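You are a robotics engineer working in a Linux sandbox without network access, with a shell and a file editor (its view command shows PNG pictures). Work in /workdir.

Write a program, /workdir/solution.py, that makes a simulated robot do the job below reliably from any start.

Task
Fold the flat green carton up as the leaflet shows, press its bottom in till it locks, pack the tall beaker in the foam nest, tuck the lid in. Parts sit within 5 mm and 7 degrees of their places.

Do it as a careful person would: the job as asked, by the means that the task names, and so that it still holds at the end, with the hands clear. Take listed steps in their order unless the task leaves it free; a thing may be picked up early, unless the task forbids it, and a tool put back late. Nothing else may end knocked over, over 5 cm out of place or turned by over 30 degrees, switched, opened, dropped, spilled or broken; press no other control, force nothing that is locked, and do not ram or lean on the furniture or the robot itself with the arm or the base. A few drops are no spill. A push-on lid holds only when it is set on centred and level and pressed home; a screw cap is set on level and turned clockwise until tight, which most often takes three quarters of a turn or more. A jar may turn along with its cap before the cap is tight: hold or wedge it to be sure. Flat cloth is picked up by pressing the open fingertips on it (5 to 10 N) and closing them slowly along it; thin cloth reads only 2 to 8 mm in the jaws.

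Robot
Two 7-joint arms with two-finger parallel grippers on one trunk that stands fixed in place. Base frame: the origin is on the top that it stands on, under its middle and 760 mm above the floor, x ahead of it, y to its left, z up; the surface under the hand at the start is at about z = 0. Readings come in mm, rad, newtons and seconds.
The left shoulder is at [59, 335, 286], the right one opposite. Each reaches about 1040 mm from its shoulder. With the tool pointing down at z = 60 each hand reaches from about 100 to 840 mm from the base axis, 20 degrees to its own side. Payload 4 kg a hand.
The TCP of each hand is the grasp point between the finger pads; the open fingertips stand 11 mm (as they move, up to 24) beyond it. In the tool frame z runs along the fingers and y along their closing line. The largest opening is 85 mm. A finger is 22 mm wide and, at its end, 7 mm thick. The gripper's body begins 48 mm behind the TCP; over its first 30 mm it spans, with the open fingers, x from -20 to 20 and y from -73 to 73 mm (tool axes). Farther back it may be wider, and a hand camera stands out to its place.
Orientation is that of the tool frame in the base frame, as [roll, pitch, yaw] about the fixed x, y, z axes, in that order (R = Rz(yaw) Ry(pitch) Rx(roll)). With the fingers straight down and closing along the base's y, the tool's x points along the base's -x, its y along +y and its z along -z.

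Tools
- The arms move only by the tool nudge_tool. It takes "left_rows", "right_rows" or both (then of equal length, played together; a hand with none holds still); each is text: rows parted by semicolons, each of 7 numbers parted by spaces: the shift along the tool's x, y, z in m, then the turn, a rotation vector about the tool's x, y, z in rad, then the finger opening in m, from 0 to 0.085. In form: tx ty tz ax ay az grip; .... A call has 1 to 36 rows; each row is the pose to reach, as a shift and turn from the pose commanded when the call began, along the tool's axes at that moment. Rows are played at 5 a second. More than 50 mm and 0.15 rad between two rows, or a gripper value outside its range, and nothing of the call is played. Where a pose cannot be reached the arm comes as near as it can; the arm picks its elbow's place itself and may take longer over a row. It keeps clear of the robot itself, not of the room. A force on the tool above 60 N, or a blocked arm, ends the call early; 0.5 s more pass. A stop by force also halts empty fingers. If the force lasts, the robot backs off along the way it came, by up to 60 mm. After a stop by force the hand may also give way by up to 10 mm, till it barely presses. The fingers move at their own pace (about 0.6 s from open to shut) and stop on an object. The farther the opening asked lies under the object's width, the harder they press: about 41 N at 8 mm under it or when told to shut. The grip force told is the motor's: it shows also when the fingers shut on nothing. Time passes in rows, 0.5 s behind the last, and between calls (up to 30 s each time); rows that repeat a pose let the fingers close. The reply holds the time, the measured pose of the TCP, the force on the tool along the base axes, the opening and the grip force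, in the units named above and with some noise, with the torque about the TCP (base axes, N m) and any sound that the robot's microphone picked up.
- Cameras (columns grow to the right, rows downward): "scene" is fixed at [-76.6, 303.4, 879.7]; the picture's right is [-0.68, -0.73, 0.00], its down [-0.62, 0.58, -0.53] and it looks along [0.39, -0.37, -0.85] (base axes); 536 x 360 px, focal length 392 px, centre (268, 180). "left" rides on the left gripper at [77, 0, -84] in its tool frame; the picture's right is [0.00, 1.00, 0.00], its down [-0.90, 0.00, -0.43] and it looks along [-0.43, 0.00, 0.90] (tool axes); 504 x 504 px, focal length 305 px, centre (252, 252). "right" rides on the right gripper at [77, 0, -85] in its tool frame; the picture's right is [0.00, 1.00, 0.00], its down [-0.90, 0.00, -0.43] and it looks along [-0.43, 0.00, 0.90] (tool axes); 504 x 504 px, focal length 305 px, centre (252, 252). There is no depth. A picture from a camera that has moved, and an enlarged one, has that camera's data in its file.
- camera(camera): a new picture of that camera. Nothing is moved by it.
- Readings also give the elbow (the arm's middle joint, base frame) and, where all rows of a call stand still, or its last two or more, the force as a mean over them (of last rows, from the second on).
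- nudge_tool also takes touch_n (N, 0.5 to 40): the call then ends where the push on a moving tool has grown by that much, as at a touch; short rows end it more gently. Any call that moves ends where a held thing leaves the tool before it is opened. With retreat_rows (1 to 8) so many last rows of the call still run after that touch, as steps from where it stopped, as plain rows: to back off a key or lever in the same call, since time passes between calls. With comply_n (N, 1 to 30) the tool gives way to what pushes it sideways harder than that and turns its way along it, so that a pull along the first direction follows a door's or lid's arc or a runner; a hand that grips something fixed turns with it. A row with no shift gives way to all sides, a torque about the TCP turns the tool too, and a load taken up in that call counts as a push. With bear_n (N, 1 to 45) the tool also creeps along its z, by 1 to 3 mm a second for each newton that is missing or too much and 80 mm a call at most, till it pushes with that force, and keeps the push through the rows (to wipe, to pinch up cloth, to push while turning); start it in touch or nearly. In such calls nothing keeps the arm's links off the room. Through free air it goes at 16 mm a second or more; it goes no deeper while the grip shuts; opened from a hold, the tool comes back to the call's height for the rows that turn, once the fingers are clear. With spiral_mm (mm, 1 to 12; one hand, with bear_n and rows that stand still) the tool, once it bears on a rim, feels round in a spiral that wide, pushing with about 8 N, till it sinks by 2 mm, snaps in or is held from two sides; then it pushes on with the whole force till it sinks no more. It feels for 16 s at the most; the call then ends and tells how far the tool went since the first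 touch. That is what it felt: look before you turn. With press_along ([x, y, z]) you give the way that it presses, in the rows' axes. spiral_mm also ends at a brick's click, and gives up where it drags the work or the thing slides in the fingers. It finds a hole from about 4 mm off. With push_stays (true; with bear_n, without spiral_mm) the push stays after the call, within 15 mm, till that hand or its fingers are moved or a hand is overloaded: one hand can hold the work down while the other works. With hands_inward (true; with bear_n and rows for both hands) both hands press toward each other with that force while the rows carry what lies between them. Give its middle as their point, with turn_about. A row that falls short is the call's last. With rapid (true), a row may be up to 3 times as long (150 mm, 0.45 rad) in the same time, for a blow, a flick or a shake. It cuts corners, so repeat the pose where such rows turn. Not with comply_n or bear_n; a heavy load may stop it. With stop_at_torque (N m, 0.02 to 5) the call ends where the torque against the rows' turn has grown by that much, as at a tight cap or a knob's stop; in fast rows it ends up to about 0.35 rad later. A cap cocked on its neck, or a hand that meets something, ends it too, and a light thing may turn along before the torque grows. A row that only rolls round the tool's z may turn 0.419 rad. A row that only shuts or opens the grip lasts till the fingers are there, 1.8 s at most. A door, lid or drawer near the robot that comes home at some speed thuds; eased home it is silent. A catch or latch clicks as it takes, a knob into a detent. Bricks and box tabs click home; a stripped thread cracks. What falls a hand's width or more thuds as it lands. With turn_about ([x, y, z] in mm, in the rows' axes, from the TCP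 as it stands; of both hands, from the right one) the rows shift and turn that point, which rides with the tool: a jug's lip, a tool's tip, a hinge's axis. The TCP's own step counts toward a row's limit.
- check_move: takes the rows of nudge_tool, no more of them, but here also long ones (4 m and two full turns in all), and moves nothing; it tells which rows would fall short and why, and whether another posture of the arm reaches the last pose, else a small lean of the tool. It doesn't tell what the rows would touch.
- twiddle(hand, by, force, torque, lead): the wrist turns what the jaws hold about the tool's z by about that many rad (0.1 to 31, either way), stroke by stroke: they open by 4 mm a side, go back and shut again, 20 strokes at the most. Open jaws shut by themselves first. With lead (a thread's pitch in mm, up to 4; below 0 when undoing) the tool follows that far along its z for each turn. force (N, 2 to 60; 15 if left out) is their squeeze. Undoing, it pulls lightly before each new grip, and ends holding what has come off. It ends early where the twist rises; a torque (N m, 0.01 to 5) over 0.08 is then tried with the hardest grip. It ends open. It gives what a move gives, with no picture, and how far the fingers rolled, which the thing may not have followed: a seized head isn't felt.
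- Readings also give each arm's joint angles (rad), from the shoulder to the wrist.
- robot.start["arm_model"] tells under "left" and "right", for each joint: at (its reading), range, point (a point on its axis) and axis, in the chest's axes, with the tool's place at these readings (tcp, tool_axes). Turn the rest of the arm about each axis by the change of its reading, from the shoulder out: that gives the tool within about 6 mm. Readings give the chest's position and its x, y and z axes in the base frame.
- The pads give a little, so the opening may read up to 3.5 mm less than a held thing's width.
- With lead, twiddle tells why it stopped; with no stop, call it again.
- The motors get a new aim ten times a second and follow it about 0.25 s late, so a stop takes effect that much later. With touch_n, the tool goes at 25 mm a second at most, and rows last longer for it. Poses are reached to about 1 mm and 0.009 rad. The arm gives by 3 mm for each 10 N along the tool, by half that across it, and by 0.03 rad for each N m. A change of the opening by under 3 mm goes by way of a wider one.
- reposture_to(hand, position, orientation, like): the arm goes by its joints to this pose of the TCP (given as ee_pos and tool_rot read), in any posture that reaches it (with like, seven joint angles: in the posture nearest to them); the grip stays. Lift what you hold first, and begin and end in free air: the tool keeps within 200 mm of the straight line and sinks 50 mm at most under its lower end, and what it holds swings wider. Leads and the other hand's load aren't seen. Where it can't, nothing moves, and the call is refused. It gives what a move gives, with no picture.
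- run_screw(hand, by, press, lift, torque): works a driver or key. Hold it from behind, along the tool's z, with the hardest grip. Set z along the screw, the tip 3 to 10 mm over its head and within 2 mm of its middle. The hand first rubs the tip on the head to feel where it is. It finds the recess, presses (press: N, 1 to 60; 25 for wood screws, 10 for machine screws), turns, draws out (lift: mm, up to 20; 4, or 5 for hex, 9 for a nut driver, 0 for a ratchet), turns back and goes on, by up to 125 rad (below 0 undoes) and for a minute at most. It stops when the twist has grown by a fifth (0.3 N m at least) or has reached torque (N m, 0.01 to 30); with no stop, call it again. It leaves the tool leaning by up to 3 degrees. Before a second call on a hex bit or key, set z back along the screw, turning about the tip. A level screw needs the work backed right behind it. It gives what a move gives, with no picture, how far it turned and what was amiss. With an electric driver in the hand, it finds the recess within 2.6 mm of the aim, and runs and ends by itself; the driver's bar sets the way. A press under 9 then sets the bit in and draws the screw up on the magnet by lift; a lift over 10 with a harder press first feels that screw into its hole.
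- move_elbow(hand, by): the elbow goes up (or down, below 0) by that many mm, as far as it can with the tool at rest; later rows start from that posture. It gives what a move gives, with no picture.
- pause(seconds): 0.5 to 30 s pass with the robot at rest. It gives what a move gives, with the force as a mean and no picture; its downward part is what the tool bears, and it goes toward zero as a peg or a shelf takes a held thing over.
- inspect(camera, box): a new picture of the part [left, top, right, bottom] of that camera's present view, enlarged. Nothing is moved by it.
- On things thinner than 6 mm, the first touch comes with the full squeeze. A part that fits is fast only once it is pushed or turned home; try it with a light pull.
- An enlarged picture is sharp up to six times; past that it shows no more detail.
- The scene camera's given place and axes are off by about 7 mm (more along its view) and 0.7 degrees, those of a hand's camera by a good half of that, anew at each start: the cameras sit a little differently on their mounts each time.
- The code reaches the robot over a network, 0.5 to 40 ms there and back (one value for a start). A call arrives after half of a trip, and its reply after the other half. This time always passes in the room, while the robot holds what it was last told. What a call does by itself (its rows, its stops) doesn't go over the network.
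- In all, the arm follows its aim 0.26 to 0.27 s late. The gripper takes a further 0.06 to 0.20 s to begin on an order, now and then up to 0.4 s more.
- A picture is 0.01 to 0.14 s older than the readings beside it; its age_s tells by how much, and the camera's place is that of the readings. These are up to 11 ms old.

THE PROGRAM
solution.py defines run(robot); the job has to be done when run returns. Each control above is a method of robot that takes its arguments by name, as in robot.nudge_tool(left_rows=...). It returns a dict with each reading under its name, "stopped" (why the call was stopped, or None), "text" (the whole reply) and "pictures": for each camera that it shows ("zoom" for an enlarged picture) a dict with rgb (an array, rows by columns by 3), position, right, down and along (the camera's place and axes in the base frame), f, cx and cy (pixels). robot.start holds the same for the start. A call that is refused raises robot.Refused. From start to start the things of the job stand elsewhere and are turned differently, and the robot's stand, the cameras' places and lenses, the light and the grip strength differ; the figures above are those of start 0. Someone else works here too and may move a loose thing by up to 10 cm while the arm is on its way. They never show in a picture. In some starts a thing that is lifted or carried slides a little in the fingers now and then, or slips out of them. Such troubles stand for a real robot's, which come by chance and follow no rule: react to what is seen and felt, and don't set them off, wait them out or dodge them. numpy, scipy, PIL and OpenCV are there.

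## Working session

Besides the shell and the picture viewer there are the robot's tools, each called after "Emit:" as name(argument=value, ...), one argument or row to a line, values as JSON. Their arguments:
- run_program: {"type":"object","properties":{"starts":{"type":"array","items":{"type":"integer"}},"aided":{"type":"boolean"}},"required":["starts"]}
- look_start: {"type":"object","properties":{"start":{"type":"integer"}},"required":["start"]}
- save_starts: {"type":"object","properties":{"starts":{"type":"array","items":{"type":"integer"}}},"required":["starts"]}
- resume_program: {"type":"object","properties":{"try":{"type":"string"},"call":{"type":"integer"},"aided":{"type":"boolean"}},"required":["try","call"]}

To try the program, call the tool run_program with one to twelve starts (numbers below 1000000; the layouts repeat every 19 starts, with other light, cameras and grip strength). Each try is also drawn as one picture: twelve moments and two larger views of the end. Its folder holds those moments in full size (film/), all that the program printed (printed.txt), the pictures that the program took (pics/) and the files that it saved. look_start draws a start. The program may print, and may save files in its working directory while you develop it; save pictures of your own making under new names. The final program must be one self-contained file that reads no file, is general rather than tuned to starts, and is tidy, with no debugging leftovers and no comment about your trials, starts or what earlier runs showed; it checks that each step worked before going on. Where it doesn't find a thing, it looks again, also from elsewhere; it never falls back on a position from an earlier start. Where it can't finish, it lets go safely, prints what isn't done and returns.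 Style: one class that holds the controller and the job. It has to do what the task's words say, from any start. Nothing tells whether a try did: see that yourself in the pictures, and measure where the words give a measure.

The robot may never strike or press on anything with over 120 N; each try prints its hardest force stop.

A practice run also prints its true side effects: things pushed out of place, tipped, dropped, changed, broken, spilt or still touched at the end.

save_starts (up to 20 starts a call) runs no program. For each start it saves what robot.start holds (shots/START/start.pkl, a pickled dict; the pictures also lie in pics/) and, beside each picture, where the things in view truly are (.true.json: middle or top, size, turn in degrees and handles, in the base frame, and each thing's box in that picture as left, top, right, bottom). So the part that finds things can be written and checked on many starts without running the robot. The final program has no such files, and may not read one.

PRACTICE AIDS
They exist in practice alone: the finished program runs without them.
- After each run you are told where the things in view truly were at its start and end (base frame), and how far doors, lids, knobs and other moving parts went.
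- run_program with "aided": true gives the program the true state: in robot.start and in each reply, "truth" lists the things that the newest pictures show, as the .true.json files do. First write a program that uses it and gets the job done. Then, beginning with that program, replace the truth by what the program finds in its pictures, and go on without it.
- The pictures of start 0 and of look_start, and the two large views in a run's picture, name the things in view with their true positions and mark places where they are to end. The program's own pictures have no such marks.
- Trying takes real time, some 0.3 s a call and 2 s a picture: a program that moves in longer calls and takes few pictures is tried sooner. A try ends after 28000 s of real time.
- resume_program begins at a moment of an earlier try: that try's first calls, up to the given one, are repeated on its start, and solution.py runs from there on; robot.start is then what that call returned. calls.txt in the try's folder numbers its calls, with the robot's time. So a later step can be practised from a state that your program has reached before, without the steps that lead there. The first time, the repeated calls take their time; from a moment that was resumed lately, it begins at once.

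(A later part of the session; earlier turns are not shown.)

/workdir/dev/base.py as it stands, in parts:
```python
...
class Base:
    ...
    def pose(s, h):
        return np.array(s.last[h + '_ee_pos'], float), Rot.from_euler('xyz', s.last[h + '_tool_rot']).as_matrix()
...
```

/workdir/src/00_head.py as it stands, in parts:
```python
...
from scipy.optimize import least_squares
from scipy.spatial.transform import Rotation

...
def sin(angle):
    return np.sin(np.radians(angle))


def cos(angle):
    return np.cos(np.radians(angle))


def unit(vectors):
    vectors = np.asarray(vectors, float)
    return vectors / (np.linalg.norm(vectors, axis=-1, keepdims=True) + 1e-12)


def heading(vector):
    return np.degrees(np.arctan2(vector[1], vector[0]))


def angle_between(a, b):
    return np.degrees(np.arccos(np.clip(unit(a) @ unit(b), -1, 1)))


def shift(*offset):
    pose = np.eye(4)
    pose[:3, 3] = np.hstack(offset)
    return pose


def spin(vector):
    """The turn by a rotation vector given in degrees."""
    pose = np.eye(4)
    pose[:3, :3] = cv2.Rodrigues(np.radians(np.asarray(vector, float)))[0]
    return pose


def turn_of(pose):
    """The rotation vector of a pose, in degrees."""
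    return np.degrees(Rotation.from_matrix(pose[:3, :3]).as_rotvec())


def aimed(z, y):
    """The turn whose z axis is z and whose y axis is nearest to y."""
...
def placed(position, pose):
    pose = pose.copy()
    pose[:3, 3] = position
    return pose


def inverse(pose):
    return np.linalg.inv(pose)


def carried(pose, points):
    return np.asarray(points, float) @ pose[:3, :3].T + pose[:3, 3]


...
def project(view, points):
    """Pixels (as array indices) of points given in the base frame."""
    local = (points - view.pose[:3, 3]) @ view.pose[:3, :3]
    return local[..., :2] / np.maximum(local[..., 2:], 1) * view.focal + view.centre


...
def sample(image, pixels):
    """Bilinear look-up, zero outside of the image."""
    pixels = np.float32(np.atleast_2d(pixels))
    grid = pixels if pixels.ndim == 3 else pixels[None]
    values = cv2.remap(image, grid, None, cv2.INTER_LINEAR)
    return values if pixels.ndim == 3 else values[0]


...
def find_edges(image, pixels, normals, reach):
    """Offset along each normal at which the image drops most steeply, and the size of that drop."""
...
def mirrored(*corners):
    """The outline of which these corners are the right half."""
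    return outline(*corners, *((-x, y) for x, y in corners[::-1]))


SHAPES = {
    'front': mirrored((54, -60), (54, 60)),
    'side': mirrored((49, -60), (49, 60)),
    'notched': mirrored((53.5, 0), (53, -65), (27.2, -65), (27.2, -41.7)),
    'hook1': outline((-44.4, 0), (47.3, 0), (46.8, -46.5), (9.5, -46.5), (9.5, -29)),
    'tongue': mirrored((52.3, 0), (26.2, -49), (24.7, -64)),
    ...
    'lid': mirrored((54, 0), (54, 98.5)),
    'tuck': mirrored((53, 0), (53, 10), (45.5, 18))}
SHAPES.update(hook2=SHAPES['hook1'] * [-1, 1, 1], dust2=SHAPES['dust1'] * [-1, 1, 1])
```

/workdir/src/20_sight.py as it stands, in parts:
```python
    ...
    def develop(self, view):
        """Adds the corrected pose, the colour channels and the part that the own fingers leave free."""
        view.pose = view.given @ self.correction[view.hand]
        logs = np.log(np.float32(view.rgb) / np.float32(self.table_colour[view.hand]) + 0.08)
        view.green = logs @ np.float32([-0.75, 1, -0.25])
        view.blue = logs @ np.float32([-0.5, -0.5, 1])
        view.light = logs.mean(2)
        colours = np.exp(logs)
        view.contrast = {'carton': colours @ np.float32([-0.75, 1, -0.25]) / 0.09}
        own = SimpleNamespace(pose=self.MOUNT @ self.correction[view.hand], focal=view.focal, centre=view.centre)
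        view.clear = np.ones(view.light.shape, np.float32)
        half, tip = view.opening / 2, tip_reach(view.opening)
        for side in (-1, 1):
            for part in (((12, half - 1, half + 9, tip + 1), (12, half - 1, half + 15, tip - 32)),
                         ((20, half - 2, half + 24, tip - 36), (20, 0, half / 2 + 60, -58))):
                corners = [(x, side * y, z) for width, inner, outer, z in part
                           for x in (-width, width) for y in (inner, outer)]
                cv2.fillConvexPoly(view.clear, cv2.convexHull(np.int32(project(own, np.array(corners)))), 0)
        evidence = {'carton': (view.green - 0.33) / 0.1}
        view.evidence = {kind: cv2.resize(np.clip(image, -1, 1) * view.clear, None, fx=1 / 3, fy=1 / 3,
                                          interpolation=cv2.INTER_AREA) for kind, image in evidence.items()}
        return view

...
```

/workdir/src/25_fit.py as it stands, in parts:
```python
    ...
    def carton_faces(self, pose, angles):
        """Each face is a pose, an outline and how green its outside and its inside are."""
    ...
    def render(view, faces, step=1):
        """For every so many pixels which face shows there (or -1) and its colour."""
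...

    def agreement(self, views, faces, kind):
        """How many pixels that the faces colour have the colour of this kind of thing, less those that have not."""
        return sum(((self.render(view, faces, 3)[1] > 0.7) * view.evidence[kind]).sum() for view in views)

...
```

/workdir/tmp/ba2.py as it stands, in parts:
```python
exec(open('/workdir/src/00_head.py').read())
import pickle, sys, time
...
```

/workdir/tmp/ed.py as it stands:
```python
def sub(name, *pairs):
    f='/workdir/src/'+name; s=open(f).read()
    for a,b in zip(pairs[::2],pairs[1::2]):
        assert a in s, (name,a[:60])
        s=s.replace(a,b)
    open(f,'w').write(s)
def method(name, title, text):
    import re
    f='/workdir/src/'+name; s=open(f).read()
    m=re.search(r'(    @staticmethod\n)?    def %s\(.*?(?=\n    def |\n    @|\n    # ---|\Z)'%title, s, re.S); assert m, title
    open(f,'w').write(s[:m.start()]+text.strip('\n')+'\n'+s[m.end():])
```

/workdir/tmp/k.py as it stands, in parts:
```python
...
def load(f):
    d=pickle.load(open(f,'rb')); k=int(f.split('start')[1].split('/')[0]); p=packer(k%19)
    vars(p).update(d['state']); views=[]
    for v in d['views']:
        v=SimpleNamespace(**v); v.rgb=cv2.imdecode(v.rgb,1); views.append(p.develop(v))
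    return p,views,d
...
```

View /workdir/tmp/a.png

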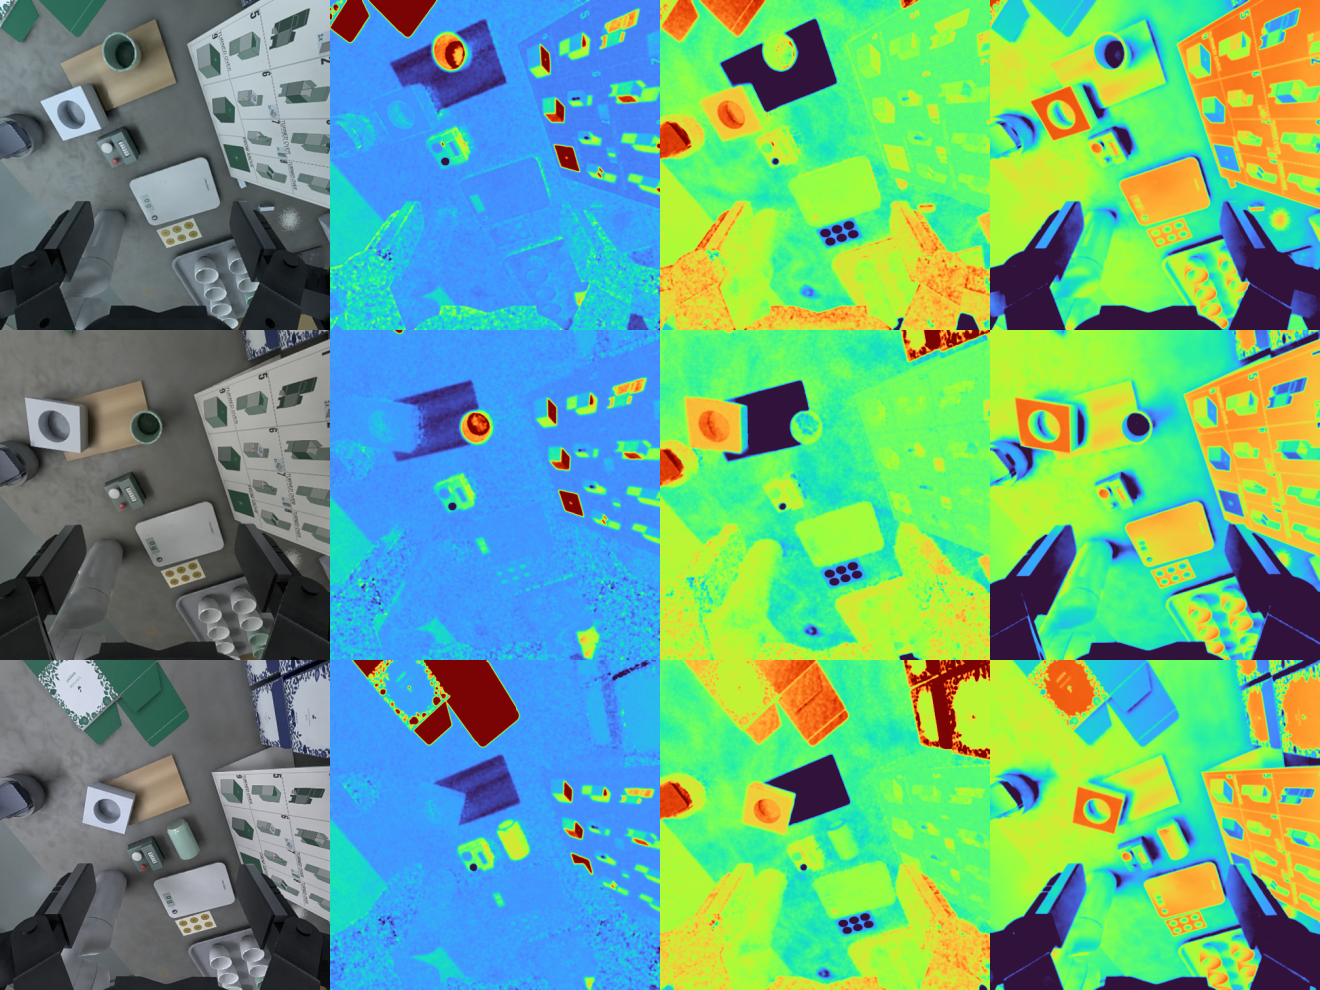

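```bash
cd /workdir
python3 - <<'E'
import sys,re; sys.path.insert(0,'/workdir/tmp')
from ed import *
sub('00_head.py', "from scipy.spatial.transform", "from scipy.spatial import ConvexHull\nfrom scipy.spatial.transform",
"""    'tuck': mirrored((53, 0), (53, 10), (45.5, 18))}
""", """    'tuck': mirrored((53, 0), (53, 10), (45.5, 18)),
    'nest': mirrored((51.5, -46.5), (51.5, 46.5)),
    'hole': RING * 31.5,
    'beaker': np.vstack([RING * radius + height * Z for radius, height in ((29, 46), (29, -30), (23, -46))])}
""", "SHAPES = {", "RING = np.array([(cos(angle), sin(angle), 0) for angle in range(0, 360, 8)])\nSHAPES = {")
sub('20_sight.py', """        view.contrast = {'carton': colours @ np.float32([-0.75, 1, -0.25]) / 0.09}
""", """        view.contrast = {'carton': colours @ np.float32([-0.75, 1, -0.25]) / 0.09,
                         'nest': np.sqrt(colours) @ np.float32([-0.5, 0, 1.5]) / 0.15,
                         'beaker': np.minimum(cv2.GaussianBlur(view.green, (0, 0), 0.8), 0.25) / 0.08}
""", """        evidence = {'carton': (view.green - 0.33) / 0.1}
""", """        green, blue = (cv2.blur(image, (3, 3)) for image in (view.green, view.blue))
        evidence = {'carton': (view.green - 0.4) / 0.1,
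                    'nest': np.minimum.reduce([(blue - 0.1) / 0.04, (view.light - 0.3) / 0.2, (0.15 - green) / 0.05]),
                    'beaker': np.minimum((green - 0.115) / 0.05, (0.6 - green) / 0.1)}
""")
f='/workdir/src/25_fit.py'; s=open(f).read()
s=s[:s.index("    def agreement(")]+'''    def faces(self, kind, thing, view):
        """The faces of the carton, the nest's top with its hole, or the beaker's silhouette from a camera."""
        if kind == 'carton':
            return self.carton_faces(thing.pose, thing.angles)
        if kind == 'nest':
            return [(thing.pose @ shift(24 * Z), SHAPES['nest'], (1, 0)), (thing.pose @ shift(24.2 * Z), SHAPES['hole'], (0, 0))]
        sight = (thing.pose - view.pose)[:3, 3]
        plane = placed(thing.pose[:3, 3], aimed(sight, view.pose[:3, 0]))
        points = carried(inverse(plane) @ thing.pose, SHAPES['beaker'])
        sides = ConvexHull(points[:, :2] / (1 + points[:, 2:] / np.linalg.norm(sight))).equations
        return [(plane, RING / (RING[:, :2] @ (sides[:, :2] / -sides[:, 2:]).T).max(1, keepdims=True), (1, 1))]

    def agreement(self, kind, thing, views):
        """How many pixels that a thing would colour have its colour, less those that have not."""
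        return sum(((self.render(view, self.faces(kind, thing, view), 3)[1] > 0.7) * view.evidence[kind]).sum()
                   for view in views)

    def edge_errors(self, kind, thing, nudged, view, reach):
        """At the edges where a thing changes colour: how far off they are, how clear, and how nudges move them."""
        def outlines(faces, along=0):
            return project(view, np.vstack([carried(pose, np.roll(shape, along, 0)) for pose, shape, _ in faces]))

        faces = self.faces(kind, thing, view)
        label, shade = self.render(view, faces)
        owner = np.concatenate([np.full(len(shape), k) for k, (_, shape, _) in enumerate(faces)])
        pixels, before, after = (outlines(faces, along) for along in (0, 1, -1))
        normals = unit(after - before)[:, ::-1] * [1, -1]
        sides = np.clip(np.int32(np.rint(pixels + normals * np.reshape([-2.5, 2.5], (2, 1, 1)))), 0, len(label) - 1)
        labels, shades = (image[sides[..., 1], sides[..., 0]] for image in (label, shade))
        kept = (((labels == owner).sum(0) == 1) & (abs(shades[0] - shades[1]) > 0.7)
                & ((unit(after - pixels) * unit(pixels - before)).sum(1) > 0.9)
                & (sample(cv2.erode(view.clear, np.ones((7, 7)), borderValue=0), pixels) > 0.99))
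        if not kept.any():
            return np.zeros(0), np.zeros(0), np.zeros((0, len(nudged)))
        normals = (normals * (shades[0] - shades[1])[:, None])[kept]
        offsets, drops = find_edges(view.contrast[kind], pixels[kept], normals, reach)
        moves = [((outlines(self.faces(kind, other, view)) - pixels)[kept] * normals).sum(1) for other in nudged]
        return offsets, np.clip(2 * drops - 1, 0, 1), np.transpose(moves)

    @staticmethod
    def varied(thing, frame, spread, loose):
        """A function from numbers about as large as 1 to the thing shifted, turned (in a frame) and folded."""
        def vary(x):
            change = np.multiply(spread, x[:6])
            folds = {name: thing.angles[name] + loose[name] * amount for name, amount in zip(loose, x[6:])}
            return SimpleNamespace(pose=frame @ shift(change[:3]) @ spin(change[3:]) @ inverse(frame) @ thing.pose,
                                   angles={**thing.angles, **folds})
        return vary

    def climb(self, kind, vary, size, views):
        """Changes one number at a time, in ever smaller steps, while the thing's colours agree better."""
        x = np.zeros(size)
        best = self.agreement(kind, vary(x), views)
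        price = 2 + 0.004 * abs(best)
        for scale, change, sign in itertools.product((1, 0.5, 0.5, 0.25), np.eye(size), (1, -1)):
            for _ in range(4):
                tried = x + sign * scale * change
                score = self.agreement(kind, vary(tried), views) - price * tried @ tried
                if score <= best:
                    break
                best, x = score, tried
        return x

    def snap(self, kind, vary, x, views):
        """Moves a thing's edges onto those in the pictures. Its support is the share of them that was found."""
        for reach in (9, 9, 6, 4, 3, 2, 2):
            nudged = [vary(x + change) for change in 0.01 * np.eye(len(x))]
            parts = [self.edge_errors(kind, vary(x), nudged, view, reach) for view in views]
            offsets, clarity, moves = (np.concatenate(part) for part in zip(*parts))
            moves, step = 100 * moves, np.zeros(len(x))
            for width in (reach, reach / 2, reach / 3, reach / 3):
                weights = clarity / (1 + ((offsets - moves @ step) / width) ** 2) ** 2 / (0.5 + reach / 3) ** 2
                step = np.linalg.solve(moves.T * weights @ moves + np.eye(len(x)), moves.T @ (weights * offsets) - x)
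            x = x + step
        thing = vary(x)
        thing.edges = (clarity * (abs(offsets - moves @ step) < 1.5)).sum()
        thing.support = thing.edges / (len(offsets) + 5)
        return thing

    def measure(self, kind, thing, views, frame, spread, loose=None):
        """The thing as the pictures show it. Spread and loose tell how far its pose and its folds may be off."""
        vary, start = self.varied(thing, frame, spread, loose or {}), np.zeros(6 + len(loose or {}))
        return max((self.snap(kind, vary, x, views) for x in (start, self.climb(kind, vary, len(start), views))),
                   key=lambda found: found.edges * found.support)

    def seek(self, kind, views, stances, height, width, spread):
        """Looks all over the table for a thing in one of these stances, where its colour gathers at a height."""
        votes, shown = 0, 0
        for view in views:
            pixels = project(view, self.TABLE + height * Z)
            votes += np.maximum(0, sample(view.evidence[kind], (pixels - 1) / 3))
            shown += sample(view.clear, pixels)
        votes, found = cv2.blur(votes / (shown + 0.5), (width // 5, width // 5)), []
        while len(found) < 4 and (not found or votes.max() > 0.12):
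            spot = self.TABLE.reshape(-1, 3)[votes.argmax()]
            votes[np.linalg.norm(self.TABLE - spot, axis=2) < width] = 0
            near = sorted(views, key=lambda view: -view.focal / np.linalg.norm(view.pose[:3, 3] - spot) * sample(
                cv2.blur(view.clear, (91, 91), borderType=cv2.BORDER_CONSTANT), project(view, spot + height * Z))[0])[:4]
            things = [SimpleNamespace(pose=shift(spot) @ stance.pose, angles=stance.angles) for stance in stances]
            tries = []
            for thing in sorted(things, key=lambda thing: -self.agreement(kind, thing, near))[:3]:
                vary = self.varied(thing, shift(spot + height * Z), np.multiply(spread, 4), {})
                thing = vary(self.climb(kind, vary, 6, near))
                tries.append(self.snap(kind, self.varied(thing, shift(thing.pose[:3, 3]), spread, {}), np.zeros(6), near))
            found.append(max(tries, key=lambda thing: thing.support))
        return max(found, key=lambda thing: thing.support)
'''
open(f,'w').write(s)
E
cat > tmp/seek.py <<'E'
exec(open('/workdir/tmp/k.py').read())
FLAT=dict(tube=4,notched=0,hook1=0,hook2=0,tongue=0,dust1=0,dust2=0,lid=0,tuck=0)
T=lambda pose,a={}: SimpleNamespace(pose=pose,angles=a)
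def one(f):
    p,vs,d=load(f); out=[f[5:16]]; t0=time.time()
    c=p.seek('carton',vs,[T(spin(Z*y)@shift(65,-25,8),FLAT) for y in range(0,360,15)],4,140,(5,5,.2,.1,.1,2.5)); t=thing(d,'green beaker carton')
    e=inverse(shift(t['centre'][:2],0)@spin(Z*t['yaw'])@shift(97.3,0,8))@c.pose; out+=['C',e[:3,3],turn_of(e)[2].round(1),round(c.support,2)]
    n=p.seek('nest',vs,[T(shift(30*Z)@spin(Z*y)) for y in range(0,180,15)],54,90,(3,3,2,2,2,3)); t=thing(d,'foam nest')
    out+=['N',n.pose[:3,3]-t['centre'],round((heading(n.pose[:3,0])-t['yaw']+90)%180-90,1),round(angle_between(n.pose[:3,2],Z)-t['tilt'],1),round(n.support,2)]
    st=[T(shift(52*Z))]+[T(shift(h*Z)@spin(Z*y)@spin(Y*tl)) for y in range(0,360,30) for tl,h in ((45,50),(90,30))]
    b=p.seek('beaker',vs,st,45,55,(3,3,2,4,4,4)); t=thing(d,'tall beaker')
    if t: out+=['B',b.pose[:3,3]-t['centre'],round(angle_between(b.pose[:3,2],Z)),t['tilt'],round(heading(b.pose[:3,2])),round(b.support,2)]
    return ' '.join(map(str,out))+' %.0fs'%(time.time()-t0)
for f in sorted(glob.glob(sys.argv[1])): print(one(f))
E
nproc; python3 tmp/seek.py 'runs/03[26]_start*/see_*things.pkl'
```

```text
2
032_start0/ C [ 0.4 -0.3 -0.9] 0.0 0.99 N [ 0.7  1.  -2. ] -0.4 0.7 0.99 B [ 1.4  1.2 -0.8] 1 0 93 0.71 6s
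032_start4/ C [ 0.1 -0.8  0.5] -0.6 0.99 N [0.6 0.4 0.3] 0.2 2.1 0.99 B [-0.7 -5.3  0.2] 96 89 92 0.74 6s
032_start5/ C [ 0.4  1.  -0.7] 0.6 0.85 N [ 0.2  0.7 -1.4] -0.2 0.0 0.99 B [ 0.4 -0.  -3.3] 1 0 -30 0.63 7s
036_start1/ C [ 0.6 -0.4 -0.9] -0.3 0.98 N [ 0.1 -0.4 -0.9] -0.1 1.0 0.99 B [ 0.5 -2.  -0.6] 3 0 54 0.75 7s
036_start14 C [ 0.1  0.4 -0.8] -0.5 0.99 N [-1.5 -0.2 -2.1] 0.4 0.3 0.99 B [ 0.6  0.  -2.1] 1 0 68 0.8 7s
036_start5/ C [ 0.4  1.3 -0.5] 0.5 0.85 N [-0.2  0.5 -2. ] 0.0 -0.1 0.99 B [ 0.6  0.1 -2.8] 1 0 -19 0.65 6s
```

```bash
cd /workdir && ls && wc -l src/* dev/*
```

```text
dev
mk.sh
pics
runs
shots
solution.py
src
start0
tmp
  165 src/00_head.py
  270 src/10_motion.py
  139 src/20_sight.py
  147 src/25_fit.py
  452 src/30_job.py
    6 src/40_run.py
  146 dev/base.py
  136 dev/harness.py
   17 dev/t1.py
   17 dev/t2.py
   30 dev/t3.py
   15 dev/t4.py
    2 dev/variant.py
 1542 total
```

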